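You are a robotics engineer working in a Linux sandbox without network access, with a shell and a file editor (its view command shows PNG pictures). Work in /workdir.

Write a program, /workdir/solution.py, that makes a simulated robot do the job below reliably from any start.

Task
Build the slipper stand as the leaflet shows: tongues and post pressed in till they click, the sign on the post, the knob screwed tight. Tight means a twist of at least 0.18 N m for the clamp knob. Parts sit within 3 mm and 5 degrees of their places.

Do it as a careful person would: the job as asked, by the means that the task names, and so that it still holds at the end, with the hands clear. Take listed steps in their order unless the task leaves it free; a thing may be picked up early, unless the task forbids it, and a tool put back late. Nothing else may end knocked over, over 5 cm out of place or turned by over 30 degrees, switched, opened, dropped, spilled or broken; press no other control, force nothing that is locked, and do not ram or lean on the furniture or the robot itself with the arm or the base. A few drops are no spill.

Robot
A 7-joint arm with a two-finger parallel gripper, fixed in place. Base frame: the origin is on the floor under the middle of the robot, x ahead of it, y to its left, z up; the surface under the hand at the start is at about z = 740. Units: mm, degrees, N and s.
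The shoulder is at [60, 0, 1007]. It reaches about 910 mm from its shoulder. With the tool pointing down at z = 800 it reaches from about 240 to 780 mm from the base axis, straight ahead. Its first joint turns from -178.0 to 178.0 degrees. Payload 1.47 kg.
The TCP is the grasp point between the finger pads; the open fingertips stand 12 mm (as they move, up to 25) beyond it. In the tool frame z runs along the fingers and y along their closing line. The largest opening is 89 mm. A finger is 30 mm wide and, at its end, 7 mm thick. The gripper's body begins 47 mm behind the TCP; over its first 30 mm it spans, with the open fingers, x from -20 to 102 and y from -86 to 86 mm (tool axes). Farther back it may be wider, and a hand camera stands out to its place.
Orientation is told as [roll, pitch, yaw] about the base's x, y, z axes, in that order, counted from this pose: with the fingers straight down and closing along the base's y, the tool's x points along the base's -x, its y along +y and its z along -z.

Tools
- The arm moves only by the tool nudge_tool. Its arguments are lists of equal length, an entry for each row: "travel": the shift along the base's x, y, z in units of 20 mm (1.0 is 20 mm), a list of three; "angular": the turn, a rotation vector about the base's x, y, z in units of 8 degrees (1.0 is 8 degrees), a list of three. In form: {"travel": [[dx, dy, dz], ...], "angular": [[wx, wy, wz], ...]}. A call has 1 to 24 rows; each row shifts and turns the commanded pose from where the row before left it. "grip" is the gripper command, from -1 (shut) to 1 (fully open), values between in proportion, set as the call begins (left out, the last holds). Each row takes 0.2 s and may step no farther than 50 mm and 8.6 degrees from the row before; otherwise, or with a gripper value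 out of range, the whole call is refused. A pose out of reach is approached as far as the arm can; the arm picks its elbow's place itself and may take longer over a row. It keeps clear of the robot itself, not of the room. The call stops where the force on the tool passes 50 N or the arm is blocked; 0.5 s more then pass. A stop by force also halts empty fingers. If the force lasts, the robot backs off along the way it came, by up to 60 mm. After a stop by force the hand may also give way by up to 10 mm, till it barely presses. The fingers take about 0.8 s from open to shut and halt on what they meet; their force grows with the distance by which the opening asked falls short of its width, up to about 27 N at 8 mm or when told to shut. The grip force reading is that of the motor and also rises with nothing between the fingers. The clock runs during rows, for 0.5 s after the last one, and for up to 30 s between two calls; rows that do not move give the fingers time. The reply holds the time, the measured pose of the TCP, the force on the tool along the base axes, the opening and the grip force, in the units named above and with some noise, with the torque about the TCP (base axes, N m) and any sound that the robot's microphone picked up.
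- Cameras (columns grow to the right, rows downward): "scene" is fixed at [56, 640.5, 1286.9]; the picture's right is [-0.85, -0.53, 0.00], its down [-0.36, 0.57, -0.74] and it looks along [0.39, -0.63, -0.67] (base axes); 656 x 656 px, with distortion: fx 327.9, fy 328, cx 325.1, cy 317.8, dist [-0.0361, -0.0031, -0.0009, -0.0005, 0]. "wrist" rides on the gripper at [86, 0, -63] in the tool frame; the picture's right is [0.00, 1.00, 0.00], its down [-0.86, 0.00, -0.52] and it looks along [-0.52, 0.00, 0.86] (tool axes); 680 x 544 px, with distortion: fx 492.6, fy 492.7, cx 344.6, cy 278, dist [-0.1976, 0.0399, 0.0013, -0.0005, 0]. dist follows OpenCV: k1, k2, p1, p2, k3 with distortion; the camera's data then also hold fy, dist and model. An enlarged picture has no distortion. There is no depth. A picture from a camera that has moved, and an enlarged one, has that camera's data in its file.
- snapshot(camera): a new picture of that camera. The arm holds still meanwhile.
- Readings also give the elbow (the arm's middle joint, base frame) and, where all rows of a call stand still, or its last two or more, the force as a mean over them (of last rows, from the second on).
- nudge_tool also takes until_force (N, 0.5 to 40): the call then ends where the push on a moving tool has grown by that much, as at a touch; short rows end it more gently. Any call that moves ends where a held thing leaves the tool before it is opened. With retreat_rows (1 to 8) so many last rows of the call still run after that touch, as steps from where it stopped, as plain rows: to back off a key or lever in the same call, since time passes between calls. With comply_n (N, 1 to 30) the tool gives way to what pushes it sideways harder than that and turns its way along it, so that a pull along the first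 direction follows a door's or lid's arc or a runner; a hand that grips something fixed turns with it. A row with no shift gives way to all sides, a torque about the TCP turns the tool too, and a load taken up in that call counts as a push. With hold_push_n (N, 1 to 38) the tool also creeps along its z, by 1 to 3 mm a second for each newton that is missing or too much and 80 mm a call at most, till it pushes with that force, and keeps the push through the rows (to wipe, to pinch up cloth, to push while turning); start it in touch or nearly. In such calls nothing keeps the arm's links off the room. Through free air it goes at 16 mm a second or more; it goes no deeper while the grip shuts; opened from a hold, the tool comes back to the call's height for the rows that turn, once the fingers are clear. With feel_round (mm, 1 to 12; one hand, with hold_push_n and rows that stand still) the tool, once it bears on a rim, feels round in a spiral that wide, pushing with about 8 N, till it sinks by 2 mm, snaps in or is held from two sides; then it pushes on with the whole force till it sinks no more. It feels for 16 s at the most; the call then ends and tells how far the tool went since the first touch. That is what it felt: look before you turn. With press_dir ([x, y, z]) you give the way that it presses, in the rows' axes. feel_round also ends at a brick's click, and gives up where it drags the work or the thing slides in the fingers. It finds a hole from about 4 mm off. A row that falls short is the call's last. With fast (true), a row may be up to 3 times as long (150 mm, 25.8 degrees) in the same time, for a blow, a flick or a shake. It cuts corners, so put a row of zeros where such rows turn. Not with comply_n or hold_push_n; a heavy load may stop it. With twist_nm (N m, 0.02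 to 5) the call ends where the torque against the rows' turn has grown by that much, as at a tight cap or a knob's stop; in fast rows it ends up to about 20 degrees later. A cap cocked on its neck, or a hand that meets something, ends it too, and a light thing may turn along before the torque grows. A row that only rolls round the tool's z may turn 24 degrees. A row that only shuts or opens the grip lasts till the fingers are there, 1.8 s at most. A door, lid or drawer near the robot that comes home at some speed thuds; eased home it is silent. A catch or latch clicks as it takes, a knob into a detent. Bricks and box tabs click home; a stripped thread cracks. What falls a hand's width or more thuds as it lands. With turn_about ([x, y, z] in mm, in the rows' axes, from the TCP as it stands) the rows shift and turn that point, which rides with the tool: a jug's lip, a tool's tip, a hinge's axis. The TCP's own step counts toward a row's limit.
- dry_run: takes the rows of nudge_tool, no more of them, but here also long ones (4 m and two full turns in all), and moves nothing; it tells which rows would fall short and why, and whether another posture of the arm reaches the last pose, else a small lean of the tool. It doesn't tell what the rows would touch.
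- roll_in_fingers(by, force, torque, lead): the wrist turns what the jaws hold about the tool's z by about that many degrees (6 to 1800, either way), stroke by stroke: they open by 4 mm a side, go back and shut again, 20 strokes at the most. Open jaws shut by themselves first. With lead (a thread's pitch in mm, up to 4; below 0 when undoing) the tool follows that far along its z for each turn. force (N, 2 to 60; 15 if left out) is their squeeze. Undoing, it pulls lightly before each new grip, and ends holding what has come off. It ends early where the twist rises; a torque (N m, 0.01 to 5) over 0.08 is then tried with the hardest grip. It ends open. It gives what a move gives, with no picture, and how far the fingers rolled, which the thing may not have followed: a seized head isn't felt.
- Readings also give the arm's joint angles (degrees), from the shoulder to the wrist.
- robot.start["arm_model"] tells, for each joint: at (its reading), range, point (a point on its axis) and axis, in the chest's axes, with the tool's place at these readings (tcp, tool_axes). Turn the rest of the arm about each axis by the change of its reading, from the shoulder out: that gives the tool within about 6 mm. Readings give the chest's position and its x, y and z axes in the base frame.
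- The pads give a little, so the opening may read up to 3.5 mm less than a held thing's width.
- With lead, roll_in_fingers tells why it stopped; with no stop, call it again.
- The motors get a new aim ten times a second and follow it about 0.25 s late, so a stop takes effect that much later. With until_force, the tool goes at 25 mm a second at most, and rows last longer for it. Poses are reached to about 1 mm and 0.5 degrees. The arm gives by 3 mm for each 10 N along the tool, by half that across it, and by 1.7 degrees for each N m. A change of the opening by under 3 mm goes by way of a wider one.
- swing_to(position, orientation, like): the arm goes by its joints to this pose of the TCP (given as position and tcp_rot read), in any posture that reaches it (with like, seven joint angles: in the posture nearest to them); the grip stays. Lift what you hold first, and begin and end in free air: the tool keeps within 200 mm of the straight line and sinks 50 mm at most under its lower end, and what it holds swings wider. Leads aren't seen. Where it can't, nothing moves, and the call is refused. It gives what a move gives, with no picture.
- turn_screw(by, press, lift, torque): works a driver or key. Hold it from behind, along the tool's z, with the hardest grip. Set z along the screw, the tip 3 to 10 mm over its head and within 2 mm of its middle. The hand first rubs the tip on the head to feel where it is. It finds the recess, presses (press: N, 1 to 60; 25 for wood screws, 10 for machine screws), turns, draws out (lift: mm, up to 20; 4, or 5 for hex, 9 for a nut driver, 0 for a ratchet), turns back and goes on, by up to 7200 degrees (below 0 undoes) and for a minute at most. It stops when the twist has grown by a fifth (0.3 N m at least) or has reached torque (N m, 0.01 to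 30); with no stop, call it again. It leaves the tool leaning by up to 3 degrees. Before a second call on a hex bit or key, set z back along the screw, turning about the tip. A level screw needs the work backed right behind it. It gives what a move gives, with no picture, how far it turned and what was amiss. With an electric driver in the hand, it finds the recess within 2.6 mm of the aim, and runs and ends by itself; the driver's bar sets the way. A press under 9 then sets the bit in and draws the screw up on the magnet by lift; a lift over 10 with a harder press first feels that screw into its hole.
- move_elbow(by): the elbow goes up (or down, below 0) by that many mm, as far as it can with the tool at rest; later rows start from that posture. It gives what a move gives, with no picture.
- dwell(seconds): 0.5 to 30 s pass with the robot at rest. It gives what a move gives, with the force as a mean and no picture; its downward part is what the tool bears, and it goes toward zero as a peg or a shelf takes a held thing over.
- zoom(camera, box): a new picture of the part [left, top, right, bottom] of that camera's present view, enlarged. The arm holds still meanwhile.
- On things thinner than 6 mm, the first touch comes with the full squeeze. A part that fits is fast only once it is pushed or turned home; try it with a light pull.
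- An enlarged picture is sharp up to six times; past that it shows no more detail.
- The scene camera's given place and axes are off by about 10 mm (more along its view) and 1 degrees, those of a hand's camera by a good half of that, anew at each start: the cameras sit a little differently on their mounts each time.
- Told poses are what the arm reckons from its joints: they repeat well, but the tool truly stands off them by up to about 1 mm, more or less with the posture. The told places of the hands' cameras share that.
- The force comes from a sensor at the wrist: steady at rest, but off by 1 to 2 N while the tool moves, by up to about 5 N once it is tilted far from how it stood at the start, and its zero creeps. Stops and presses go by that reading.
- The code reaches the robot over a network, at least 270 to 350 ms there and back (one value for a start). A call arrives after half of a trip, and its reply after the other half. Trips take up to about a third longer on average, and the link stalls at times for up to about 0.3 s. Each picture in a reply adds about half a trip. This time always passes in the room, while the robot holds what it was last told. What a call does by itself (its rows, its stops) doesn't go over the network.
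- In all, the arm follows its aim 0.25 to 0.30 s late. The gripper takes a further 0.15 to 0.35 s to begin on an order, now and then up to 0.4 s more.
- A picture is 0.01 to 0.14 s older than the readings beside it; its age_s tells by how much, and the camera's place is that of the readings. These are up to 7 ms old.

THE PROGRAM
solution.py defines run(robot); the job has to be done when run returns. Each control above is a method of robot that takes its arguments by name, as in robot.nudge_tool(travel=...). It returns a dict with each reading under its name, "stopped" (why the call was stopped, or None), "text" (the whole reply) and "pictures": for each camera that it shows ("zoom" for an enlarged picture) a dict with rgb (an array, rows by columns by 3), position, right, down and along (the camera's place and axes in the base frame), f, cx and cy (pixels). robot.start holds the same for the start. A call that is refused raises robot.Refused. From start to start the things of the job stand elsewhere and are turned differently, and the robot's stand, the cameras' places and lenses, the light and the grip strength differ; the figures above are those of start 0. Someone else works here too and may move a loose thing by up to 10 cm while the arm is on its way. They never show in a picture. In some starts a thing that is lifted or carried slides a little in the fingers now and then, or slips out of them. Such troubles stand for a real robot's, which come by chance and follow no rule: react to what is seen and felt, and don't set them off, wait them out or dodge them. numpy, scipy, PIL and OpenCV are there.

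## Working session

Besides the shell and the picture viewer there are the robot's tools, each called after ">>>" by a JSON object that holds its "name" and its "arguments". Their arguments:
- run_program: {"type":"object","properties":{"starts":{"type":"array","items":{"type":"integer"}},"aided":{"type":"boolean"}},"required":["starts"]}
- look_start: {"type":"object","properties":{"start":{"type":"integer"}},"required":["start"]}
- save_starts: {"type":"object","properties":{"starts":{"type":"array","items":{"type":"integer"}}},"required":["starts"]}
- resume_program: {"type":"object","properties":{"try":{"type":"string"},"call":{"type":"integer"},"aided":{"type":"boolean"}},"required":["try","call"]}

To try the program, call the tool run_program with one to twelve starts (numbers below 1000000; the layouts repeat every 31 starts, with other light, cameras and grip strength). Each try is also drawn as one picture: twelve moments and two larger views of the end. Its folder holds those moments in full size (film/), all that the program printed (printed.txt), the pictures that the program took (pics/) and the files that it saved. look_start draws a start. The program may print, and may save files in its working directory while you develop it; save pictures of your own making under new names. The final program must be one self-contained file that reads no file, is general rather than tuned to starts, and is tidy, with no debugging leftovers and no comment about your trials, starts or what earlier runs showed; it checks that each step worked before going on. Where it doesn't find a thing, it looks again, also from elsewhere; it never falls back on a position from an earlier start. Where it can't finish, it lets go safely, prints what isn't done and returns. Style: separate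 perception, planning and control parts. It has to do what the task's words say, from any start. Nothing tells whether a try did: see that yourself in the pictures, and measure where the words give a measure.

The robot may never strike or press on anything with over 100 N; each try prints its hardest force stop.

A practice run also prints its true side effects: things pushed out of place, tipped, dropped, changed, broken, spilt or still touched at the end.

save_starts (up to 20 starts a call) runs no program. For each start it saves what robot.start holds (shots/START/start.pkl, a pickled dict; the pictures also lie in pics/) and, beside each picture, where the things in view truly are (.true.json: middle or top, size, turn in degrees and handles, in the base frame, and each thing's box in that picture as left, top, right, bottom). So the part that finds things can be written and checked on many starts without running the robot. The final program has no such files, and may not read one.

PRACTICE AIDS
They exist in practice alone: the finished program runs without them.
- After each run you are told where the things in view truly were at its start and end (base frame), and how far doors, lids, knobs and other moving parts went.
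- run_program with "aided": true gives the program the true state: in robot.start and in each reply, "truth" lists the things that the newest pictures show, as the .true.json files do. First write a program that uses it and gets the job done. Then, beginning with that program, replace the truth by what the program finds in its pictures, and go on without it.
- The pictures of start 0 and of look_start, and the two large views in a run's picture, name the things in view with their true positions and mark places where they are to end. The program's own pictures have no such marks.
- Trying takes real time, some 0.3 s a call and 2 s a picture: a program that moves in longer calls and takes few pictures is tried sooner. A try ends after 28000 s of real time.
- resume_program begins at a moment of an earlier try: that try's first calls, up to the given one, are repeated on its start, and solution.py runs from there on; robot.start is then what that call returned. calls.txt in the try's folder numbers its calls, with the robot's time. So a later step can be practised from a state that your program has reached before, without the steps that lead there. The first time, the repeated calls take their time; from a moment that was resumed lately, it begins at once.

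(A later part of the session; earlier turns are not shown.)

```bash
cd /workdir; cat src/30_world.py src/40_planning.py
```

```text
class Part:
    """One piece of the kit: lying at a pose, held, mounted at a seat on the base, or not found."""

    def __init__(self, shape):
        self.shape, self.pose, self.seat = shape, None, None


class World:
    """What the pictures have shown: the base, the parts, and which cells of the table are free."""

    CELL, CORNER, CELLS = 2.0, np.array([100.0, -860.0]), (480, 860)
    UNSEEN, FREE, HIDDEN, TAKEN = range(4)

    def __init__(self, level):
        self.level = level
        self.base = None
        self.parts = [Part(shape) for shape in (LONG, LONG, SHORT, SHORT, POST, SIGN, KNOB)]
        self.cells = np.full(self.CELLS, self.UNSEEN, np.uint8)

    def pose_of(self, part):
        return part.pose if part.seat is None else self.base @ part.seat

    def things(self, but=()):
        """Shapes and poses of the base and of all parts whose place is known."""
        known = [(BASE, self.base)] if self.base is not None and BASE not in but else []
        return known + [(part.shape, self.pose_of(part)) for part in self.parts
                        if part not in but and self.pose_of(part) is not None]

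    def index(self, points):
        cell = ((points[..., :2] - self.CORNER) / self.CELL + 0.5).astype(int)
        return np.clip(cell[..., 0], 0, self.CELLS[0] - 1), np.clip(cell[..., 1], 0, self.CELLS[1] - 1)

    def map_table(self, views, in_hand=()):
        """A cell is free if any view shows the table there, and taken if they show a strange thing."""
        grid = np.dstack([*(np.indices(self.CELLS) * self.CELL + self.CORNER[:, None, None]),
                          np.full(self.CELLS, self.level)])
        free, strange, hidden = np.zeros((3, *self.CELLS), bool)
        for view in views:
            pixels, depth = view.project(grid)
            sorts = np.where(view.labels == TABLE, self.FREE, self.TAKEN).astype(np.uint8)
            sorts[view.cover(self.things(), 9) & (view.labels != TABLE)] = self.HIDDEN
            sorts[~view.usable | view.cover(in_hand, 25)] = self.UNSEEN
            steep = np.linalg.norm(grid[..., :2] - view.eye[:2], axis=2) < 1.3 * (view.eye[2] - self.level)
            seen = sample(sorts, pixels, cv2.INTER_NEAREST) * (steep & (depth > 20))
            free |= seen == self.FREE
            strange |= seen == self.TAKEN
            hidden |= seen == self.HIDDEN
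        strange_wide = cv2.morphologyEx((strange & ~free).astype(np.uint8), cv2.MORPH_OPEN, disc(2)) > 0
        self.cells[(hidden | strange) & (self.cells == self.UNSEEN)] = self.HIDDEN
        self.cells[strange_wide] = self.TAKEN
        self.cells[free] = self.FREE

    def stamp(self, heights, things):
        for shape, pose in things:
            for solid in shape.solids:
                corners = transform(pose, solid.corners)
                cells = (corners[:, 1::-1] - self.CORNER[::-1]) / self.CELL
                patch = np.zeros(self.CELLS, np.uint8)
                cv2.fillConvexPoly(patch, cv2.convexHull((cells * 8).astype(np.int32)), 1, shift=3)
                heights[patch > 0] = np.maximum(heights[patch > 0], corners[:, 2].max())
        return heights

    def heights(self, but=()):
        """The top of whatever stands on each cell.

        Small strange things count as low. Large ones and unseen ground count as rising steeply away
        from the robot, as a leaning leaflet does.
        """
        blocked = np.isin(self.cells, (self.UNSEEN, self.TAKEN))
        _, numbers, stats, _ = cv2.connectedComponentsWithStats(blocked.astype(np.uint8), connectivity=4)
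        large = blocked & (stats[:, cv2.CC_STAT_AREA] * self.CELL ** 2 > 12000)[numbers]
        rows = np.arange(self.CELLS[0])[:, None]
        last_open = np.maximum.accumulate(np.where(blocked, -1, rows), axis=0)
        rise = np.where(last_open < 0, 0, 1.6 * self.CELL * (rows - last_open)) * large
        rise[:, blocked.all(0)] = 450
        heights = (self.level + blocked * 30 + np.minimum(rise, 450)).astype(np.float32)
        return self.stamp(heights, self.things(but))

    def room(self, but=()):
        """For each cell, the distance to the nearest one that isn't bare table."""
        bare = self.stamp(np.zeros(self.CELLS, np.float32), self.things(but)) == 0
        bare &= np.isin(self.cells, (self.FREE, self.HIDDEN))
        return cv2.distanceTransform(bare.astype(np.uint8), cv2.DIST_L2, 5) * self.CELL
# ======================================================================================
# Planning
# ======================================================================================

TOOL_DOWN = make_pose(np.diag([-1.0, 1.0, -1.0]))
SLANT = 48.0
GRIP_STATION = {LONG: 122.0, SHORT: 94.0, POST: 120.0}


class Kinematics:
    """The arm's chain, solved for many poses at once. Joint angles are in radians."""

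    LOW = np.radians([-120, -48, -60, 38, -130, -55, -162])
    HIGH = np.radians([120, 78, 60, 163, 130, 150, 162])

    def __init__(self, start):
        model = start['arm_model']
        chest = make_pose(np.array(start['chest axes'], float).T, start['chest position'])
        self.zero = np.radians(model['at'])
        self.points = transform(chest, model['point'])
        self.axes = unit(np.array(model['axis']) @ chest[:3, :3].T)
        self.tool = chest @ make_pose(Rotation.from_matrix(np.array(model['tool_axes']).T).as_matrix(), model['tcp'])
        self.cross = np.array([np.cross(np.eye(3), axis) for axis in self.axes])

    def forward(self, joints):
        """Tool poses, and a point and the axis of each joint."""
        angles = np.atleast_2d(joints) - self.zero
        sin, versin = np.sin(angles)[..., None, None], 1 - np.cos(angles)[..., None, None]
        turned, moved = np.tile(np.eye(3), (len(angles), 1, 1)), np.zeros((len(angles), 3))
        points, axes = np.empty((2, len(angles), 7, 3))
        for j, cross in enumerate(self.cross):
            points[:, j], axes[:, j] = turned @ self.points[j] + moved, turned @ self.axes[j]
            turned = turned @ (np.eye(3) + sin[:, j] * cross + versin[:, j] * (cross @ cross))
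            moved = points[:, j] - turned @ self.points[j]
        poses = np.tile(np.eye(4), (len(angles), 1, 1))
        poses[:, :3, :3], poses[:, :3, 3] = turned @ self.tool[:3, :3], turned @ self.tool[:3, 3] + moved
        return poses, points, axes

    def converge(self, poses, joints, rounds=30):
        """Joints near the given ones that reach the poses, elbow up, and which of them do."""
        joints = np.array(joints, float)
        for round_ in range(rounds):
            if round_ < rounds - 10:
                joints[:, 2] *= 0.8
            now, points, axes = self.forward(joints)
            spin = Rotation.from_matrix(poses[:, :3, :3] @ now[:, :3, :3].transpose(0, 2, 1)).as_rotvec()
            error = np.hstack([(poses[:, :3, 3] - now[:, :3, 3]) / 300, spin])
            columns = np.concatenate([np.cross(axes, now[:, None, :3, 3] - points) / 300, axes], axis=2)
            normal = columns.transpose(0, 2, 1) @ columns + 1e-3 * np.eye(6)
            step = (columns @ np.linalg.solve(normal, error[..., None]))[..., 0]
            step *= np.minimum(1, 0.6 / (np.abs(step).max(1, keepdims=True) + 1e-9))
            joints = np.clip(joints + step, self.LOW, self.HIGH)
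        return joints, np.linalg.norm(error, axis=1) < 2e-3

    def solve(self, poses, near=None):
        """The best posture for each pose and its cost; the cost is infinite out of reach."""
        poses = np.array(poses)
        azimuth = np.arctan2(poses[:, 1, 3], poses[:, 0, 3] - self.points[0, 0])
        seeds = np.radians([[0, 20, 0, 100, roll, pitch, spin] for spin in (-110, 0, 110)
                            for roll, pitch in ((-60, 60), (60, 60), (0, -15))])
        seeds = seeds + azimuth[:, None, None] * np.eye(7)[0]
        joints, reached = self.converge(np.repeat(poses, seeds.shape[1], axis=0), seeds.reshape(-1, 7))
        cost = np.where(reached, self.strain(joints) + (0 if near is None else self.effort(joints, near)), np.inf)
        cost, joints = cost.reshape(seeds.shape[:2]), joints.reshape(seeds.shape)
        return joints[np.arange(len(poses)), cost.argmin(1)], cost.min(1)

    def tidy(self, pose, joints):
        """The elbow-up posture for the pose that the arm, with its own choice of elbow, holds now."""
        (tidied,), (reached,) = self.converge(pose[None], [joints], 40)
        if reached:
            return tidied
        (tidied,), (cost,) = self.solve([pose], joints)
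        return tidied if np.isfinite(cost) and abs(tidied[6] - joints[6]) < 2 else joints

    @staticmethod
    def strain(joints):
        """How awkward postures are: near a limit, stretched, folded or with the elbow out."""
        _, lift, elbow, bend, roll, pitch, spin = np.degrees(joints).T
        over = np.array([(np.abs(spin) - 120) / 25, (np.abs(roll) - 60) / 45, (60 - bend) / 20, (bend - 140) / 15,
                         (25 - pitch) / 45, (pitch - 120) / 20, (-25 - lift) / 20, np.abs(elbow) / 30])
        return (np.maximum(over, 0) ** 2).sum(0)

    @staticmethod
    def effort(joints, others):
        return 0.15 * (np.abs(joints - others) * (2.5, 1.5, 1, 1, 1, 1, 1)).sum(-1)


def box_skin(corners, spacing):
    """Points along the edges of a box."""
    low, high = corners.min(0), corners.max(0)
    ticks = [np.linspace(a, b, int(np.ceil((b - a) / spacing)) + 1) for a, b in zip(low, high)]
    grid = np.array(list(itertools.product(*ticks)))
    return grid[(np.isclose(grid, low) | np.isclose(grid, high)).sum(1) >= 2]


PALM_SKIN = np.vstack([box_skin(corners, 11) for corners in palm_boxes()])


def hand_skin(opening):
    return np.vstack([PALM_SKIN] + [box_skin(corners, 6) for corners in finger_boxes(opening)])


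class Obstacles:
    """The height map grown by a margin, for checking the hand and the arm against it."""

    BALL = np.vstack([[0, 0, -1], *[[r * np.cos(a), r * np.sin(a), -np.sqrt(1 - r * r)]
                                    for r in (0.7, 1.0) for a in np.arange(8) * np.pi / 4]])

    def __init__(self, world, heights, sideways, above):
        self.world = world
        self.near = cv2.dilate(heights, disc(sideways / world.CELL)) + above
        self.far = cv2.dilate(heights, disc(8)) + 10

    def hand_clear(self, poses, skin):
        points = skin @ poses[:, :3, :3].transpose(0, 2, 1) + poses[:, None, :3, 3]
        off_robot = (np.hypot(points[..., 0] - 60, points[..., 1]) > 150) | (points[..., 2] > 1450)
        return ((points[..., 2] > self.near[self.world.index(points)]) & off_robot).all(1)

    def arm_clear(self, poses, points):
        flange = poses[:, :3, 3] - poses[:, :3, 2] * 170
        wrist = poses[:, :3, 3] - poses[:, :3, 2] * 250
        forearm = [points[:, 4] + (points[:, 3] - points[:, 4]) * k for k in (0, 0.2, 0.4, 0.6, 0.8)]
        balls = [(flange, 48), ((flange + wrist) / 2, 48), (wrist, 55)] + [(centre, 75) for centre in forearm]
        skin = np.concatenate([centre[:, None] + radius * self.BALL for centre, radius in balls], axis=1)
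        return (skin[..., 2] > self.far[self.world.index(skin)]).all(1)


class Grip:
    """Where the tool sits on a part, and how wide the part is there."""

    def __init__(self, pose, width, cost=0.0, lean=np.eye(4)):
        self.pose, self.width, self.cost, self.lean = pose, width, cost, lean
        self.opening = width + 20

    def on(self, part_pose):
        return part_pose @ self.lean @ self.pose


def make_grip(shape, down, across, tilt, station, depth, cost=0.0, lean=0.0):
    """A grip from above, in the part's axes.

    The fingers close along across and are tilted about it; their lowest edge is at station along the
    part and at depth under its top. With a lean, the hand rolls about the part's length.
    """
    along = np.cross(across, down)
    z = down * np.cos(np.radians(tilt)) + along * np.sin(np.radians(tilt))
    x = np.cross(across, z)
    width = 30.0 if shape is KNOB else np.ptp(shape.corners @ across)
    lowest = fingertip(width) * z - 15 * x * np.sign(tilt)
    top = (shape.corners @ down).min()
    contact = across * (shape.middle @ across) + along * station + down * (top + depth)
    roll = twist(np.r_[0, 0, 0, along * np.radians(lean)], shape.middle)
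    return Grip(make_pose(np.column_stack([x, across, z]), contact - lowest), width, cost, roll)


X, Y, Z = np.eye(3)


def mounting_grips(shape):
    """The grips in which a part can be mounted.

    Tongues and post are held aslant, so that the hand is aslant too once they stand upright and the
    camera looks at their tenon. Sign and knob are held straight from above.
    """
    if shape is SIGN:
        return [make_grip(SIGN, -Z, across, 0, 0, 22) for across in (Y, -Y)]
    if shape is KNOB:
        return [make_grip(KNOB, -Z, turn('z', angle)[:3, 0], 0, 0, 18) for angle in range(0, 360, 30)]
    return [make_grip(shape, Y, -X, SLANT, -GRIP_STATION[shape], min(shape.size[1] - 1.0, 16.0))]


def nearest_axis(direction):
    best = np.abs(direction).argmax()
    return np.eye(3)[best] * np.sign(direction[best])


def carrying_grips(shape, pose):
    """Grips for moving a part from where it lies to a better place."""
    down = nearest_axis(-pose[2, :3])
    if shape is KNOB:
        sides = [turn('z', angle)[:3, 0] for angle in range(0, 360, 30)]
    else:
        sides = [side * axis for axis in (X, Y, Z) for side in (1, -1) if np.ptp(shape.corners @ axis) < 60]
    height = np.ptp(shape.corners @ down)
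    grips = []
    for across in sides:
        if abs(across @ down) > 0.01:
            continue
        along = np.cross(across, down)
        if shape in GRIP_STATION:
            offsets = (0, -25, 25, -50, 50) if shape is POST else (0, 10)
            stations = [(along[2] * (GRIP_STATION[shape] + offset), abs(offset) / 50) for offset in offsets]
        else:
            stations = [(along @ shape.middle + offset, abs(offset) / 25) for offset in ((0, -25, 25) if shape is SIGN else (0,))]
        leans = (0, -8, 8, -15, 15) if shape is POST else (0,)
        for tilt, (station, penalty), lean in itertools.product((0, -15, 15, -30, 30, -45, 45), stations, leans):
            depth = min(height - 1.0, 22.0 if shape is not KNOB else 20.0) - 0.3 * abs(lean)
            grips.append(make_grip(shape, down, across, tilt, station, depth, penalty + (tilt / 40) ** 2 + abs(lean) / 6, lean))
    return grips


class Planner:
    """Chooses postures, grips, spots and paths that keep clear of all that is known."""

    def __init__(self, kinematics, world):
        self.kinematics, self.world = kinematics, world

    def obstacles(self, but=(), sideways=2.0, above=0.2):
        return Obstacles(self.world, self.world.heights(but), sideways, above)

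    def postures(self, poses, obstacles, skin, near=None, lift=0.0):
        """Joints and cost for each tool pose; infinite where it, or the pose lift above it, is barred."""
        poses = np.array(poses)
        joints, cost = np.zeros((len(poses), 7)), np.full(len(poses), np.inf)
        clear = np.flatnonzero(obstacles.hand_clear(poses, skin))
        if len(clear):
            joints[clear], cost[clear] = self.kinematics.solve(poses[clear], near)
            fine = obstacles.arm_clear(poses[clear], self.kinematics.forward(joints[clear])[1])
            if lift:
                fine &= self.kinematics.converge(shift(z=lift) @ poses[clear], joints[clear], 12)[1]
            cost[clear[~fine]] = np.inf
        return joints, cost

    def rank_grips(self, part, pose, grips, near=None):
        """The grips that can be taken at this pose, best first, each with its joints and cost."""
        obstacles = self.obstacles(but=[part])
        ranked = []
        for width in {grip.width for grip in grips}:
            left = [grip for grip in grips if grip.width == width]
            for play, penalty in ((26, 0.0), (16, 0.4), (9, 1.2)):
                skin = np.vstack([hand_skin(width), hand_skin(width + play)])
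                joints, costs = self.postures([grip.on(pose) for grip in left], obstacles, skin, near, lift=45)
                for grip, posture, cost in zip(left, joints, costs):
                    if np.isfinite(cost):
                        grip.opening = width + play
                        ranked.append((cost + grip.cost + penalty, grip, posture))
                left = [grip for grip, cost in zip(left, costs) if not np.isfinite(cost)]
                if not left:
                    break
        return sorted(ranked, key=lambda entry: entry[0])

    def spots(self, part, rest, count=160):
        """Poses on bare table, well clear of things and of the table's edge."""
        room = self.world.room(but=[part])
        lying = resting(part.shape, rest, self.world.level)
        poses = np.array([turn('z', azimuth) @ shift(radius) @ turn('z', heading) @ lying
                          for radius in range(370, 700, 30) for azimuth in range(-56, 57, 4) for heading in range(0, 360, 20)])
        outline = part.shape.skin @ poses[:, :3, :3].transpose(0, 2, 1) + poses[:, None, :3, 3]
        margin = room[self.world.index(outline)].min(1)
        roomy = np.flatnonzero(margin > (35 if (margin > 35).sum() > count else 18))
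        chosen = np.random.default_rng(0).permutation(roomy)[:count]
        return poses[chosen], np.maximum(0, 70 - margin[chosen]) / 50

    def relay(self, part, near, goal):
        """A grip on the lying part and a spot from which it can then be taken for mounting at goal."""
        shape = part.shape
        picks = self.rank_grips(part, part.pose, carrying_grips(shape, part.pose), near)[:8]
        poses, costs = self.spots(part, shape.rests[0])
        if not picks or not len(poses):
            return None
        obstacles = self.obstacles(but=[part], sideways=8.0)
        final = mounting_grips(shape)[0]
        skin = np.vstack([hand_skin(final.width), hand_skin(final.width + 26)])
        costs = costs + self.postures(poses @ final.pose, obstacles, skin, lift=60)[1]
        costs += np.linalg.norm(poses[:, :2, 3] - goal[:2, 3], axis=1) / 400
        order = [i for i in np.argsort(costs)[:25] if np.isfinite(costs[i])]
        best = (np.inf, None)
        for cost, grip, joints in picks if order else ():
            if cost + costs[order[0]] < best[0]:
                skin = np.vstack([hand_skin(grip.width), hand_skin(grip.width + 16)])
                total = cost + costs[order] + self.postures(poses[order] @ grip.pose, obstacles, skin, joints, lift=45)[1]
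                if total.min() < best[0]:
                    best = (total.min(), (grip, poses[order[total.argmin()]]))
        return best[1]

    def outlook(self, target, distance, near, skin, yaws=range(0, 360, 30), slants=(0, 12, 24)):
        """A tool pose from which the camera looks down at target; slant tips the tool towards upright."""
        options = list(itertools.product(yaws, slants))
        poses = [shift(*target) @ turn('z', yaw) @ turn('y', 31 - slant) @ TOOL_DOWN @ make_pose(CAMERA_IN_TOOL[:3, :3])
                 @ shift(y=15, z=-distance) @ inverse(CAMERA_IN_TOOL) for yaw, slant in options]
        _, cost = self.postures(poses, self.obstacles(sideways=20, above=20), skin, near)
        cost += np.abs([slant for _, slant in options]) / 25
        return poses[cost.argmin()] if np.isfinite(cost.min()) else None

    def _exits(self, pose, joints):
        """Ways up and in from a pose, each as a list of postures that begins with its own."""
        inward = -unit(np.r_[pose[:2, 3], 0])
        offsets = [(up, back) for up in (30, 70, 120, 180, 250, 320) for back in (0, 60, 140)]
        poses = np.array([shift(*(up * UP + back * inward)) @ pose for up, back in offsets])
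        solved, reached = self.kinematics.converge(poses, np.tile(joints, (len(poses), 1)))
        above = {up: posture for (up, back), posture, ok in zip(offsets, solved, reached) if ok and back == 0}
        exits = [[joints]]
        for (up, back), posture, ok in zip(offsets, solved, reached):
            if ok:
                exits.append([joints] + [above[h] for h in sorted(above) if h < up][:None if back == 0 else 2] + [posture])
        return exits

    def _sweep(self, postures):
        steps = [np.linspace(a, b, int(np.abs(b - a).max() / 0.02) + 2)[1:] for a, b in zip(postures, postures[1:])]
        return self.kinematics.forward(np.vstack([postures[0], *steps]))

    def path(self, pose, joints, goal, skin, but=(), goal_joints=None):
        """Tool poses that lead clear of everything from the present pose to goal, or None."""
        if goal_joints is None:
            (goal_joints,), (cost,) = self.kinematics.solve([goal], joints)
            if not np.isfinite(cost):
                return None
        heights = self.world.heights(but)
        tight = Obstacles(self.world, heights, 0.0, -2.0)
        starts, ends = self._exits(pose, joints), self._exits(goal, goal_joints)
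        routes = [(start, end[::-1]) for start in starts for end in ends]
        routes.sort(key=lambda r: sum(self.kinematics.effort(a, b) for a, b in itertools.pairwise(r[0] + r[1])))

        def clear(postures, obstacles):
            poses, points, _ = self._sweep(postures)
            return obstacles.hand_clear(poses, skin).all() and obstacles.arm_clear(poses, points).all()

        open_ends = {id(way[-1]): len(way) == 1 or clear(way, tight) for way in starts + ends}
        for margin in (22.0, 8.0):
            wide = Obstacles(self.world, heights, margin, margin)
            roomy = {id(way[-1]): clear(way[-1:], wide) for way in starts + ends}
            for start, end in routes:
                if all(open_ends[id(q)] and roomy[id(q)] for q in (start[-1], end[0])) and clear([start[-1], end[0]], wide):
                    return [pose, *self._sweep(start + end)[0][1:-1], goal]
        return None
```

```bash
cd /workdir; cat src/50_control.py
```

```text
# ======================================================================================
# Control
# ======================================================================================

class Setback(Exception):
    """A step went wrong in a way that another try may mend."""


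class Arm:
    """The robot's controls in terms of poses, with its latest readings."""

    STILL = np.zeros((2, 6))

    def __init__(self, robot):
        self.robot, self.reading = robot, robot.start

    @property
    def pose(self):
        turned = Rotation.from_euler('xyz', self.reading['tcp_rot'], degrees=True).as_matrix()
        return make_pose(turned @ TOOL_DOWN[:3, :3], self.reading['position'])

    @property
    def joints(self):
        return np.radians(self.reading['joint angles'])

    @property
    def elbow(self):
        return np.array(self.reading['elbow'], float)

    @property
    def opening(self):
        return float(np.clip(self.reading['gripper_width'], 0, FULL_OPENING))

    @property
    def force(self):
        return np.array(self.reading.get('mean force', self.reading['force']), float)

    def heard(self, *sounds):
        noises = [line for line in self.reading['text'].splitlines() if line.startswith('heard')]
        return any(sound in line for line in noises for sound in sounds)

    def picture(self):
        return self.robot.snapshot(camera='wrist')['pictures']['wrist']

    @staticmethod
    def _arguments(rows):
        return {'travel': (rows[:, :3] / 20).tolist(), 'angular': (rows[:, 3:] / 8).tolist()}

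    def send(self, rows, **options):
        """Runs rows of shifts and turns; tells whether they all ran."""
        for first in range(0, len(rows), 24):
            self.reading = self.robot.nudge_tool(**self._arguments(rows[first:first + 24]), **options)
            if self.reading['stopped'] or 'out of reach' in self.reading['text']:
                return False
        return True

    @staticmethod
    def rows_along(poses, pace=1.0):
        """Rows that follow the poses, starting and ending gently."""
        poses = np.array(poses)
        turns = Rotation.from_matrix(poses[:, :3, :3])
        lengths = np.maximum(np.linalg.norm(np.diff(poses[:, :3, 3], axis=0), axis=1) / 42,
                             np.degrees((turns[1:] * turns[:-1].inv()).magnitude()) / 7.8)
        marks = np.r_[0, np.cumsum(lengths + 1e-6)] / pace
        speeds = np.ones(int(marks[-1]) + 2)
        speeds[[0, -1]] = 0.5
        times = np.r_[0, np.cumsum(speeds)] / speeds.sum() * marks[-1] * (1 - 1e-9)
        places = np.column_stack([np.interp(times, marks, poses[:, k, 3]) for k in range(3)])
        turns = Slerp(marks, turns)(times)
        return np.hstack([np.diff(places, axis=0), (turns[1:] * turns[:-1].inv()).as_rotvec(degrees=True)])

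    def follow(self, poses, pace=1.0, **options):
        return self.send(np.vstack([self.rows_along(poses, pace), self.STILL]), **options)

    def straight(self, goal, pace=1.0, **options):
        return self.follow([self.pose, goal], pace, **options)

    def push(self, depth, force, aside=(0, 0), step=2.0):
        """Goes slowly down, and aside as it starts, until the force has grown; tells whether it met something."""
        count = max(1, int(np.ceil(depth / step)))
        rows = np.tile([0, 0, -depth / count, 0, 0, 0], (count, 1))
        rows[0, :2] = aside
        return not self.send(rows, until_force=force)

    def feel_round(self, radius, force):
        """Feels for a hole under the held part, and pushes the part down into it."""
        self.send(np.zeros((4, 6)), hold_push_n=force, feel_round=radius, press_dir=[0, 0, -1])

    def step(self, shift_by, count=2):
        return self.send(np.vstack([np.tile(np.r_[shift_by, 0, 0, 0] / count, (count, 1)), self.STILL]))

    def open_to(self, opening):
        self.send(self.STILL[:1], grip=float(np.clip(2 * opening / FULL_OPENING - 1, -1, 1)))

    def shut(self):
        self.open_to(0)

    def raise_elbow(self):
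        try:
            self.reading = self.robot.move_elbow(by=250)
        except self.robot.Refused:
            pass

    def swing(self, goal, joints):
        angles = Rotation.from_matrix((goal @ TOOL_DOWN)[:3, :3]).as_euler('xyz', degrees=True)
        try:
            self.reading = self.robot.swing_to(position=goal[:3, 3].tolist(), orientation=angles.tolist(),
                                               like=np.degrees(joints).tolist())
        except self.robot.Refused:
            return False
        return not self.reading['stopped']
```

```bash
cd /workdir; cat src/60_job.py
```

```text
# ======================================================================================
# The job
# ======================================================================================

class Builder:
    """Looks, plans and moves, one part after the other."""

    def __init__(self, robot):
        self.robot = robot
        self.arm, self.camera = Arm(robot), Camera()
        self.world = World(level=740.0)
        self.planner = Planner(Kinematics(robot.start), self.world)
        self.held, self.in_hand = None, None

    # ---- moving and looking

    def load(self):
        """The held part as things in the base frame."""
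        return [(self.held.shape, self.arm.pose @ self.in_hand)] if self.held else []

    def skin(self):
        carried = [transform(self.in_hand, self.held.shape.skin)] if self.held else []
        return np.vstack([hand_skin(self.arm.opening), *carried])

    def posture(self):
        return self.planner.kinematics.tidy(self.arm.pose, self.arm.joints)

    def check_hold(self):
        if self.held and self.arm.opening < 0.6 * self.held.shape.size.min():
            name, self.held = self.held.shape.name, None
            raise Setback(f'the {name} slipped out of the fingers')

    def travel(self, goal, but=(), joints=None):
        """Takes the tool to goal along a clear path."""
        for _ in range(3):
            if self.arm.elbow[2] < self.planner.kinematics.forward(self.posture())[1][0, 3, 2] - 70:
                self.arm.raise_elbow()
            path = self.planner.path(self.arm.pose, self.posture(), goal, self.skin(), but, joints)
            if path is None:
                raise Setback('there is no clear path')
            arrived = self.arm.follow(path)
            self.check_hold()
            if arrived:
                return
            if self.arm.reading['stopped']:
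                raise Setback(f"the arm was stopped: {self.arm.reading['stopped']}")
            self.arm.raise_elbow()
        raise Setback('the arm does not reach its goal')

    def look(self):
        picture = self.arm.picture()
        self.check_hold()
        return View(self.camera, picture, self.arm.pose, self.arm.opening)

    def look_at(self, target, distance, **choices):
        pose = self.planner.outlook(target, distance, self.posture(), self.skin(), **choices)
        if pose is None:
            return None
        self.travel(pose)
        return self.look()

    # ---- finding things

    def survey_poses(self):
        """Three high outlooks that cover the table within reach, the nearest first."""
        side = 1 if self.arm.pose[1, 3] > 0 else -1
        return [turn('z', side * azimuth) @ shift(450, 0, self.world.level + 385) @ turn('z', 180) @ turn('y', 36) @ TOOL_DOWN
                for azimuth in (32, 0, -32)]

    def first_survey(self):
        """Pictures of the table before anything is known of it: the hand stays up high."""
        kinematics, shots = self.planner.kinematics, []
        for goal in self.survey_poses():
            (joints,), _ = kinematics.solve([goal], self.arm.joints)
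            poses = kinematics.forward(np.linspace(self.arm.joints, joints, 80))[0]
            if not self.arm.follow([self.arm.pose, *poses[1:-1], goal]):
                self.arm.swing(goal, joints)
            shots.append((self.arm.picture(), self.arm.pose, self.arm.opening))
        self.camera.learn_colours([shot[0] for shot in shots])
        return [View(self.camera, *shot) for shot in shots]

    def get_bearings(self):
        """Finds the base, calibrates the camera on it, and then finds the parts."""
        world = self.world
        views = self.first_survey()
        world.map_table(views)
        pose = find_base(views, world.level)
        if pose is None:
            raise Setback('the base is not to be seen')
        world.base = fit_pose(BASE, pose, views, ON_TABLE, reach=12.0).pose
        self.find_parts(views)
        close = []
        for yaw, slants in ((100, (0, 12, 24)), (260, (0, 12, 24)), (180, (26,)), (180, (-14,))):
            view = self.look_at(world.base[:3, 3], 270, yaws=[bearing(pose[:3, 3]) + yaw + k for k in (-20, 0, 20)], slants=slants)
            close += [view] if view else []
        fit = calibrate(self.camera, world.base, close)
        if fit.agreement < 0.7:
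            self.camera.mount = np.eye(4)
            raise Setback('the views of the base do not agree')
        world.base, world.level = fit.pose, fit.pose[2, 3] - BASE.size[2]
        for view in views + close:
            view.mask_fingers()
        self.find_parts(views + close)

    def find_parts(self, views):
        """Finds the loose parts afresh and maps the rest of the table."""
        world = self.world
        loose = [part for part in world.parts if part.seat is None and part is not self.held]
        for part in loose:
            part.pose = None
        for shape in (LONG, SHORT, POST, SIGN, KNOB):
            wanted = [part for part in loose if part.shape is shape]
            for part, pose in zip(wanted, detect(views, shape, world.things(), world.level) if wanted else ()):
                part.pose = pose
        world.cells[:] = world.UNSEEN
        world.map_table(views)

    def survey(self):
        views = []
        for goal in self.survey_poses():
            self.travel(goal)
            views.append(self.look())
        self.find_parts(views)

    def sight(self, part, view):
        """The pose of a lying part if this view shows it about where it was, else None."""
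        others = self.world.things(but=[part])
        fit = fit_pose(part.shape, part.pose, [view], ON_TABLE, others, reach=7.0)
        return fit.pose if borne_out(fit, part.shape, view, others) else None

    def feel_out(self, view):
        """Measures how the held part sits in the fingers."""
        shape, tool = self.held.shape, view.tool
        fits = []
        for reach in (4.0, 12.0):
            fits.append(fit_pose(shape, tool @ self.in_hand, [view], IN_HAND, reach=reach, axes=tool[:3, :3],
                                 about=transform(tool, (0, 0, 15))))
            if fits[-1].agreement > 0.75:
                break
        fit = max(fits, key=lambda f: f.agreement)
        if fit.agreement < 0.45:
            raise Setback(f'the {shape.name} is not where it should be in the fingers')
        self.in_hand = inverse(tool) @ fit.pose

    # ---- picking up and putting down

    def pick(self, part, grip):
        arm = self.arm
        if abs(arm.opening - grip.opening) > 3:
            arm.open_to(grip.opening)
        self.travel(shift(z=45) @ grip.on(part.pose))
        view = self.look()
        pose = self.sight(part, view)
        if pose is None:
            raise Setback(f'the {part.shape.name} is no longer where it was')
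        part.pose = pose
        self.world.map_table([view])
        goal = grip.on(pose)
        if not (arm.straight(shift(z=30) @ goal, 0.6) and arm.straight(goal, 0.12, until_force=5)):
            arm.step(40 * UP)
            raise Setback(f'the fingers met something on their way to the {part.shape.name}')
        arm.shut()
        if abs(arm.opening - grip.width) > 4:
            arm.open_to(grip.opening)
            arm.step(45 * UP)
            raise Setback(f'the fingers missed the {part.shape.name}')
        self.held, self.in_hand, part.pose = part, inverse(grip.pose), None
        arm.straight(shift(z=30) @ arm.pose, 0.4)
        self.check_hold()

    def put_down(self, spot, grip):
        arm, part = self.arm, self.held
        self.travel(shift(z=30) @ spot @ grip.pose)
        view = self.look()
        self.feel_out(view)
        self.world.map_table([view], self.load())
        height = transform(arm.pose @ self.in_hand, part.shape.corners)[:, 2].min() - self.world.level
        arm.push(height + 2.5, 3.0, step=4.0)
        self.check_hold()
        pose = arm.pose @ self.in_hand
        arm.open_to(grip.width + 16)
        self.held = None
        part.pose = laid_flat(part.shape, pose, self.world.level)
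        arm.straight(shift(z=45) @ arm.pose, 0.6)

    def take(self, part, goal):
        """Gets the part into a grip fit for mounting, by way of a free spot if need be."""
        for _ in range(4):
            if part.pose is None:
                raise Setback(f'a {part.shape.name} is not to be seen')
            ready = in_usual_rest(part.shape, part.pose)
            grips = self.planner.rank_grips(part, part.pose, mounting_grips(part.shape), self.posture()) if ready else []
            if grips:
                return self.pick(part, grips[0][1])
            plan = self.planner.relay(part, self.posture(), goal)
            if plan is None:
                raise Setback(f'there is no way to take the {part.shape.name}')
            self.pick(part, plan[0])
            self.put_down(plan[1], plan[0])
        raise Setback(f'the {part.shape.name} does not come to lie well')

    # ---- mounting

    def check_base(self, view, reach):
        """Refines the base's pose from a view past the held part."""
        others = self.world.things(but=[BASE]) + self.load()
        fit = fit_pose(BASE, self.world.base, [view], (3, 3, 0.3, 0.05, 0.05, 1.5), others, reach)
        if fit.agreement < 0.5:
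            raise Setback('the base is no longer where it was')
        self.world.base = fit.pose

    def tool_for(self, seat, offset=(0, 0, 0)):
        """The tool's pose when the held part is at seat, shifted by offset in the seat's axes."""
        return self.world.base @ seat @ shift(*offset) @ inverse(self.in_hand)

    def best_seat(self, seats, offsets):
        """Of seats that are as good as each other for the job, the one that suits the arm."""
        poses = [self.tool_for(seat, offset) for seat in seats for offset in offsets]
        costs = self.planner.postures(poses, self.planner.obstacles(), hand_skin(self.arm.opening), self.posture())[1]
        costs = costs.reshape(len(seats), -1).max(1)
        if not np.isfinite(costs.min()):
            raise Setback(f'the place of the {self.held.shape.name} is out of reach')
        return seats[costs.argmin()]

    def let_go(self, seat):
        part = self.held
        self.arm.open_to(self.arm.opening + 18)
        self.held, part.seat = None, seat
        self.arm.straight(self.arm.pose @ shift(z=-55), 0.6)

    def height_over(self, seat):
        return self.arm.pose[2, 3] - self.tool_for(seat)[2, 3]

    def line_up(self, seat, height):
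        """Brings the held part over its seat, as nearly as the arm can place it."""
        arm = self.arm
        for _ in range(3):
            if not arm.straight(self.tool_for(seat, (0, 0, height)), 0.5, until_force=8):
                arm.step(10 * UP)
            self.check_hold()
            distance, angle = gap(arm.pose @ self.in_hand, self.world.base @ seat @ shift(z=height))
            if distance < 2.5 and angle < 1.0:
                return

    def press(self, seat, force, steer=True):
        """Pushes the held part down to its seat, or till that force is met."""
        error = (self.world.base @ seat - self.arm.pose @ self.in_hand)[:3, 3]
        self.arm.push(max(-error[2], 0) + 0.3 * force, force, error[:2] * steer)
        self.check_hold()

    def plug(self, seat):
        """Presses the held tongue or post into its socket till it clicks."""
        arm, name = self.arm, self.held.shape.name
        stand_off, hover = (0, -50, TENON + 35), TENON + 6
        seat = self.best_seat([seat, seat @ turn('z', 180)] if self.held.shape is LONG else [seat], [stand_off, (0, 0, 0)])
        self.travel(self.tool_for(seat, stand_off))
        view = self.look()
        self.feel_out(view)
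        self.check_base(view, 6.0)
        for attempt in range(6):
            self.line_up(seat, hover)
            view = self.look()
            self.feel_out(view)
            self.check_base(view, 2.5)
            distance, angle = gap(arm.pose @ self.in_hand, self.world.base @ seat @ shift(z=hover))
            if distance > 3.0 or angle > 1.5:
                continue
            self.press(seat @ shift(y=0.5), 6.0)
            if not arm.heard('snap', 'click') and self.height_over(seat) > TENON - 3.5:
                arm.feel_round(3, 10)
            if not arm.heard('snap', 'click') and self.height_over(seat) < TENON - 3.5:
                self.press(seat, 13.0, steer=False)
            if arm.heard('snap', 'click'):
                return self.let_go(seat)
            arm.straight(shift(z=hover - self.height_over(seat)) @ arm.pose, 0.2)
        raise Setback(f'the {name} does not click in')

    def mounted(self, shape):
        return next(part for part in self.world.parts if part.shape is shape and part.seat is not None)

    def check_seat(self, part, views, reach):
        """Refines how a mounted part sits on the base."""
        world = self.world
        pose = world.pose_of(part)
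        fit = fit_pose(part.shape, pose, views, (0.7, 0.7, 0.5, 1, 1, 1.5), world.things(but=[part]) + self.load(), reach,
                       about=pose[:3, 3])
        if fit.agreement < 0.5:
            raise Setback(f'the {part.shape.name} is not where it should be')
        part.seat = inverse(world.base) @ fit.pose

    def hang_sign(self, height):
        arm, post = self.arm, self.mounted(POST)
        seats = [shift(z=height) @ turn('z', angle) for angle in (0, 180)]
        on_post = inverse(post.seat) @ self.best_seat([post.seat @ seat for seat in seats], [(0, 0, 0), (0, 0, 70)])
        views = []
        for side in (45, -45):
            self.travel(self.tool_for(post.seat @ on_post, (0, 0, 65)) @ shift(-25, side))
            views.append(self.look())
            self.feel_out(views[-1])
            self.check_base(views[-1], 6.0)
            self.check_seat(post, views[-1:], 6.0)
        seat = post.seat @ on_post
        self.line_up(seat, 56)
        self.look()
        self.press(seat, 5.0)
        print('HEIGHT', self.height_over(seat))
        if self.height_over(seat) > 25:
            arm.feel_round(4, 8)
            print('HEIGHT', self.height_over(seat))
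        self.look()
        if self.height_over(seat) > 2.5:
            raise Setback('the sign does not go down on the post')
        self.let_go(seat)

    def screw_knob(self, height):
        arm, post = self.arm, self.mounted(POST)
        seats = [shift(z=height) @ turn('z', angle) for angle in range(0, 360, 30)]
        seat = self.best_seat([post.seat @ seat for seat in seats], [(0, 0, 0), (0, 0, 40)])
        self.travel(self.tool_for(seat, (0, 0, 45)))
        view = self.look()
        self.feel_out(view)
        self.check_base(view, 6.0)
        self.line_up(seat, 26)
        view = self.look()
        self.feel_out(view)
        self.check_base(view, 3.0)
        self.press(seat, 4.0)
        print('HEIGHT', self.height_over(seat))
        self.look()

    def mount(self, shape, seats, how):
        """One part of this shape onto one of these seats."""
        world = self.world
        free = [seat for seat in seats
                if all(part.seat is None or gap(part.seat, seat)[0] > 5 for part in world.parts)]
        loose = [part for part in world.parts if part.shape is shape and part.seat is None]
        part = max(loose, key=lambda p: p.pose is not None)
        seat = free[0] if part.pose is None else min(free, key=lambda s: gap(world.base @ s, part.pose)[0])
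        self.take(part, world.base @ seat)
        how(seat if how == self.plug else seat[2, 3] + TENON)

    def steps(self):
        long_seats = [shift(x, y, -TENON) for x, y in LONG_SOCKETS]
        short_seats = [shift(x, y, -TENON) for x, y in SHORT_SOCKETS]
        return [(LONG, long_seats, self.plug), (LONG, long_seats, self.plug), (POST, [shift(z=-TENON)], self.plug),
                (SHORT, short_seats, self.plug), (SHORT, short_seats, self.plug),
                (SIGN, [shift(z=190)], self.hang_sign), (KNOB, [shift(z=226)], self.screw_knob)]


def laid_flat(shape, pose, level):
    """The resting pose that a part let go at this pose settles into."""
    down = pose[:3, :3] @ nearest_axis(-pose[2, :3])
    middle = transform(pose, shape.middle)
    pose = twist(np.r_[0, 0, 0, Rotation.align_vectors([-UP], [down])[0].as_rotvec()], middle) @ pose
    return shift(z=level - transform(pose, shape.corners)[:, 2].min()) @ pose
```

```bash
cd /workdir; cat dev/hooks.py dev/run_a.py dev/run_b.py dev/log.sh dev/v.py dev/viz.py dev/z.py; ls runs
```

```text
import pickle, time as _time, functools
np.set_printoptions(suppress=True, precision=2, linewidth=200)
_B = {}
def _brief(o):
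    keep = [l for l in o['text'].split('\n') if not l.startswith(('chest', 'elbow', 'joints allow', 'force' if 'mean force' in o else '$', 'grasp_force' if o['gripper_width'] > 60 else '$', '$' if _B.get('knob') else 'moment'))]
    return ' '.join(keep).replace('mean force','mf').replace('grasp_force','g').replace('position: ', '').replace('tcp_rot: ', '').replace('gripper_width', 'w').replace('joint angles', 'q').replace('; the commanded pose now lies on the row\'s line, as far along as the tool got','').replace('the force on the tool changed by as much as was asked','touch')
class _Spy:
    def __init__(s, r): s._r = r; s.start = r.start; s.Refused = r.Refused; s.n = 0
    def __getattr__(s, name):
        def call(**kw):
            o = getattr(s._r, name)(**kw); s.n += 1
            opts = {k: v for k, v in kw.items() if k not in ('travel', 'angular', 'camera')}
            if name == 'snapshot':
                b = _B.get('b'); print(f'   #{s.n} snap')
                if b: pickle.dump(dict(pic=o['pictures']['wrist'], pos=b.arm.reading['position'], rot=b.arm.reading['tcp_rot'], w=b.arm.reading['gripper_width'], mount=b.camera.mount, tint=b.camera.table_tint,
                    base=b.world.base, level=b.world.level, things=[(sh.name, p) for sh, p in b.world.things()], held=b.held and b.held.shape.name, in_hand=b.in_hand, truth=o.get('truth')), open(f'v{s.n:03d}.pkl', 'wb'))
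            else:
                print(f'   #{s.n} {name[:5]}{len(kw.get("travel", ()))}', opts or '', _brief(o), 'STOPPED' if o['stopped'] else '')
            return o
        return call
_fit_pose = fit_pose
def _trace(cls, name, show=None):
    f = getattr(cls, name)
    @functools.wraps(f)
    def g(self, *a, **k):
        t = _time.process_time(); r = f(self, *a, **k)
        print(f'  {name} {_time.process_time()-t:.1f}s', show(self, r, *a) if show else '')
        return r
    setattr(cls, name, g)
def _p(M): return None if M is None else np.r_[M[:3, 3], Rotation.from_matrix(M[:3, :3]).as_rotvec(degrees=True)].round(2)
def _parts(b, *a): return [(p.shape.name, None if p.pose is None else (transform(p.pose, p.shape.middle).round(1).tolist(), p.pose[2, :3].round().tolist())) for p in b.world.parts if p.seat is None]
_trace(Builder, 'find_parts', _parts)
_trace(Builder, 'get_bearings', lambda b, r: (_p(b.camera.mount), _p(b.world.base)))
_trace(Planner, 'relay', lambda s, r, *a: r and (_p(r[0].pose), r[0].opening, round(r[0].cost, 2), _p(r[1])))
def fit_pose(shape, guess, views, freedom, others=(), reach=5.0, axes=np.eye(3), about=None):
    import sys
    r = _fit_pose(shape, guess, views, freedom, others, reach, axes, about); who = sys._getframe(1).f_code.co_name
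    if who not in ('detect', '<listcomp>', 'calibrate'):
        print(f'  fit {who} {shape.name} d', _p(inverse(guess) @ r.pose), f'seen {r.seen:.2f} agree {r.agreement:.2f}')
    return r
_init = Builder.__init__
def _new_init(self, robot):
    _init(self, _Spy(robot)); _B['b'] = self; self.first = robot.start
Builder.__init__ = _new_init

def save_state(b):
    pickle.dump(dict(mount=b.camera.mount, tint=b.camera.table_tint, cells=b.world.cells, base=b.world.base, level=b.world.level,
        parts=[(p.pose, p.seat) for p in b.world.parts], held=b.held and b.world.parts.index(b.held), in_hand=b.in_hand,
        start={k: v for k, v in b.first.items() if k != 'pictures'}, reading={k: v for k, v in b.arm.reading.items() if k != 'pictures'}), open(f's{b.robot.n:03d}.pkl', 'wb'))
def load_state(robot, path):
    d = pickle.load(open(path, 'rb')); now = robot.start; robot.start = d['start']
    b = Builder(robot); b.arm.reading = now if 'position' in now else d['reading']
    b.camera.mount, b.camera.table_tint, b.world.cells, b.world.base, b.world.level = d['mount'], d['tint'], d['cells'], d['base'], d['level']
    for p, (pose, seat) in zip(b.world.parts, d['parts']): p.pose, p.seat = pose, seat
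    b.held = None if d['held'] is None else b.world.parts[d['held']]; b.in_hand = d['in_hand']; b.robot.n = int(path[-7:-4])
    return b
def _saving(name):
    f = getattr(Builder, name)
    def g(self, *a, **k):
        print('==', name, getattr(a[0], 'name', '') if a else '', 'at call', self.robot.n); save_state(self)
        return f(self, *a, **k)
    setattr(Builder, name, g)
for _n in ('mount', 'plug', 'hang_sign', 'screw_knob'): _saving(_n)
def run(robot):
    b = Builder(robot)
    b.get_bearings()
    for step in b.steps():
        b.mount(*step)
    save_state(b)
def run(robot):
    b = load_state(robot, '/workdir/runs/014_start6/s203.pkl'); arm = b.arm; _B['knob'] = True
    def tr():
        o = b.robot.snapshot(camera='wrist'); print('TRUTH', [(t['name'][-4:], t['centre'], t['yaw'], t['tilt']) for t in o['truth'] if 'knob' in t['name'] or 'base' in t['name']])
    p = arm.pose; tip = transform(p, b.in_hand[:3, 3])
    arm.straight(twist(np.r_[0, 0, 0, Rotation.align_vectors([-UP], [p[:3, 2]])[0].as_rotvec()], tip) @ p, 0.3); tr()
    arm.send(np.vstack([np.tile([0, 0, 0, 0, 0, -8.0], (15, 1)), arm.STILL]), hold_push_n=3, twist_nm=0.1); tr()
    arm.step(1.5 * UP); tr()
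    arm.step(-1.5 * UP)
    for k in range(4):
        arm.reading = b.robot.roll_in_fingers(by=720, force=15, torque=0.22, lead=1.0); tr()
        print(arm.reading['text'])
#!/bin/bash
# usage: log.sh run from to  (call numbers); compact log
awk -v a=$2 -v b=$3 '{ if (match($0,/^   #[0-9]+/)) n=substr($0,5,RLENGTH-4)+0; if (n>=a && n<=b) print }' /workdir/runs/$(printf %03d $1)_*/printed.txt | grep -v ' snap$' | sed -E "s/ +/ /g; s/'//g; s/until_force/uf/; s/stopped in row [0-9]+: touch //; s/ t: [0-9.]+//; s/nudge/n/; s/ g: [0-9.]+//; s/([0-9]\.[0-9]{2})[0-9]+/\1/g" | cut -c1-${4:-190}
# usage: v.py run cols width n[l] ...   (l = labels)
from viz import *
run,cols,w=int(sys.argv[1]),int(sys.argv[2]),int(sys.argv[3]); ims=[]
for a in sys.argv[4:]:
    v=load(run,int(a.rstrip('lr'))); im=draw(v) if a.endswith('r') else show(v,a.endswith('l')); cv2.putText(im,a,(5,25),0,.9,(0,255,255),2); ims.append(im)
tiles(ims,cols,w)
import numpy as np, cv2, pickle, json, sys
sys.path.insert(0,'/workdir')
import solution as S
np.set_printoptions(suppress=True,precision=2,linewidth=200)
PAL=np.array([[60,110,60],[230,230,230],[60,150,210],[200,120,255],[230,120,30],[20,20,220],[0,255,255],[120,120,120],[0,0,0]],np.uint8)
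def tool_of(o): return S.make_pose(S.Rotation.from_euler('xyz',o['tcp_rot'],degrees=True).as_matrix()@np.diag([-1.,1,-1]),o['position'])
def draw(v,things=(),others=(),labels=False):
    im=PAL[v.labels].copy() if labels else np.clip(v.image[...,::-1]*130/v.level,0,255).astype(np.uint8).copy()
    im[~v.usable]//=2
    for sh,p in things:
        e=S.Edges(v,sh,p,others,1.5)
        for u,o,f,s in zip(e.pixels,e.offset,e.found,e.scale):
            cv2.circle(im,tuple((u*8).astype(int)),10,(0,255,0) if abs(o)<max(.7*s,1.2) and f>.5 else (0,0,255),-1,cv2.LINE_AA,3)
    return im
def tiles(ims,cols,w,out='a'):
    ims=[cv2.resize(i,(w,int(i.shape[0]*w/i.shape[1])),interpolation=cv2.INTER_AREA) for i in ims]
    while len(ims)%cols: ims.append(ims[0]*0)
    cv2.imwrite(f'/workdir/pics/{out}.png',np.vstack([np.hstack(ims[i:i+cols]) for i in range(0,len(ims),cols)]))
NAMES={'base':'stand base','long tongue':'long tongue','short tongue':'short tongue','post':'stand post','sign':'sign','knob':'knob'}
SH={s.name:s for s in (S.BASE,S.LONG,S.SHORT,S.POST,S.SIGN,S.KNOB)}
import glob
def rundir(n): return glob.glob(f'/workdir/runs/{int(n):03d}_*')[0]
def load(run,n,final=True):
    d=pickle.load(open(f'{rundir(run)}/v{n:03d}.pkl','rb')); cam=S.Camera(); cam.mount=d['mount']; cam.table_tint=d['tint']
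    if d['tint'] is None:
        for f in sorted(glob.glob(f'{rundir(run)}/v*.pkl')):
            e=pickle.load(open(f,'rb'))
            if e['tint'] is not None: cam.table_tint=e['tint']; break
        else: cam.learn_colours([d['pic']])
    v=S.View(cam,d['pic'],tool_of(dict(tcp_rot=d['rot'],position=d['pos'])),d['w']); v.d=d
    v.things=[(SH[n],p) for n,p in d['things']]; v.load=[(SH[d['held']],v.tool@d['in_hand'])] if d['held'] else []
    return v
def show(v,labels=False):
    im=draw(v,labels=labels); al=v.things+v.load
    for t in al:
        e=S.Edges(v,t[0],t[1],[o for o in al if o is not t],1.5)
        for u,o,f,s in zip(e.pixels,e.offset,e.found,e.scale):
            cv2.circle(im,tuple((u*8).astype(int)),10,(0,255,0) if abs(o)<max(.7*s,1.2) and f>.5 else (0,0,255),-1,cv2.LINE_AA,3)
    return im
# usage: z.py run x0 y0 x1 y1 n...   zoomed crops with the outlines (raw above, marked below)
from viz import *
run=int(sys.argv[1]); x0,y0,x1,y1=map(int,sys.argv[2:6]); ims=[]; raw=[]
for a in sys.argv[6:]:
    v=load(run,int(a)); k=6; c=v.image[y0:y1,x0:x1,::-1]; im=cv2.resize(np.clip(c*230/np.percentile(c,99),0,255).astype(np.uint8),None,fx=k,fy=k,interpolation=cv2.INTER_CUBIC); raw.append(im.copy())
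    al=v.things+v.load
    for t in al:
        e=S.Edges(v,t[0],t[1],[o for o in al if o is not t],1.5)
        if not len(e.points): continue
        for u,o,f,n in zip(e.pixels,e.offset,e.found,e.normal):
            q=lambda p:tuple(((p-(x0,y0)+.5)*k).astype(int))
            cv2.circle(im,q(u),2,(0,255,0) if t[0] is S.BASE else (255,255,0),-1); 
            if f>.3: cv2.circle(im,q(u+o*n),1,(0,0,255),-1)
    ims.append(im)
tiles(raw+ims,len(ims),min(800,1600//len(ims)))
002_start1
004_start6
005_start6
006_start6
007_start6
008_start6
009_start6
010_start6
011_start6
012_start6
013_start6
014_start6
015_start6
```

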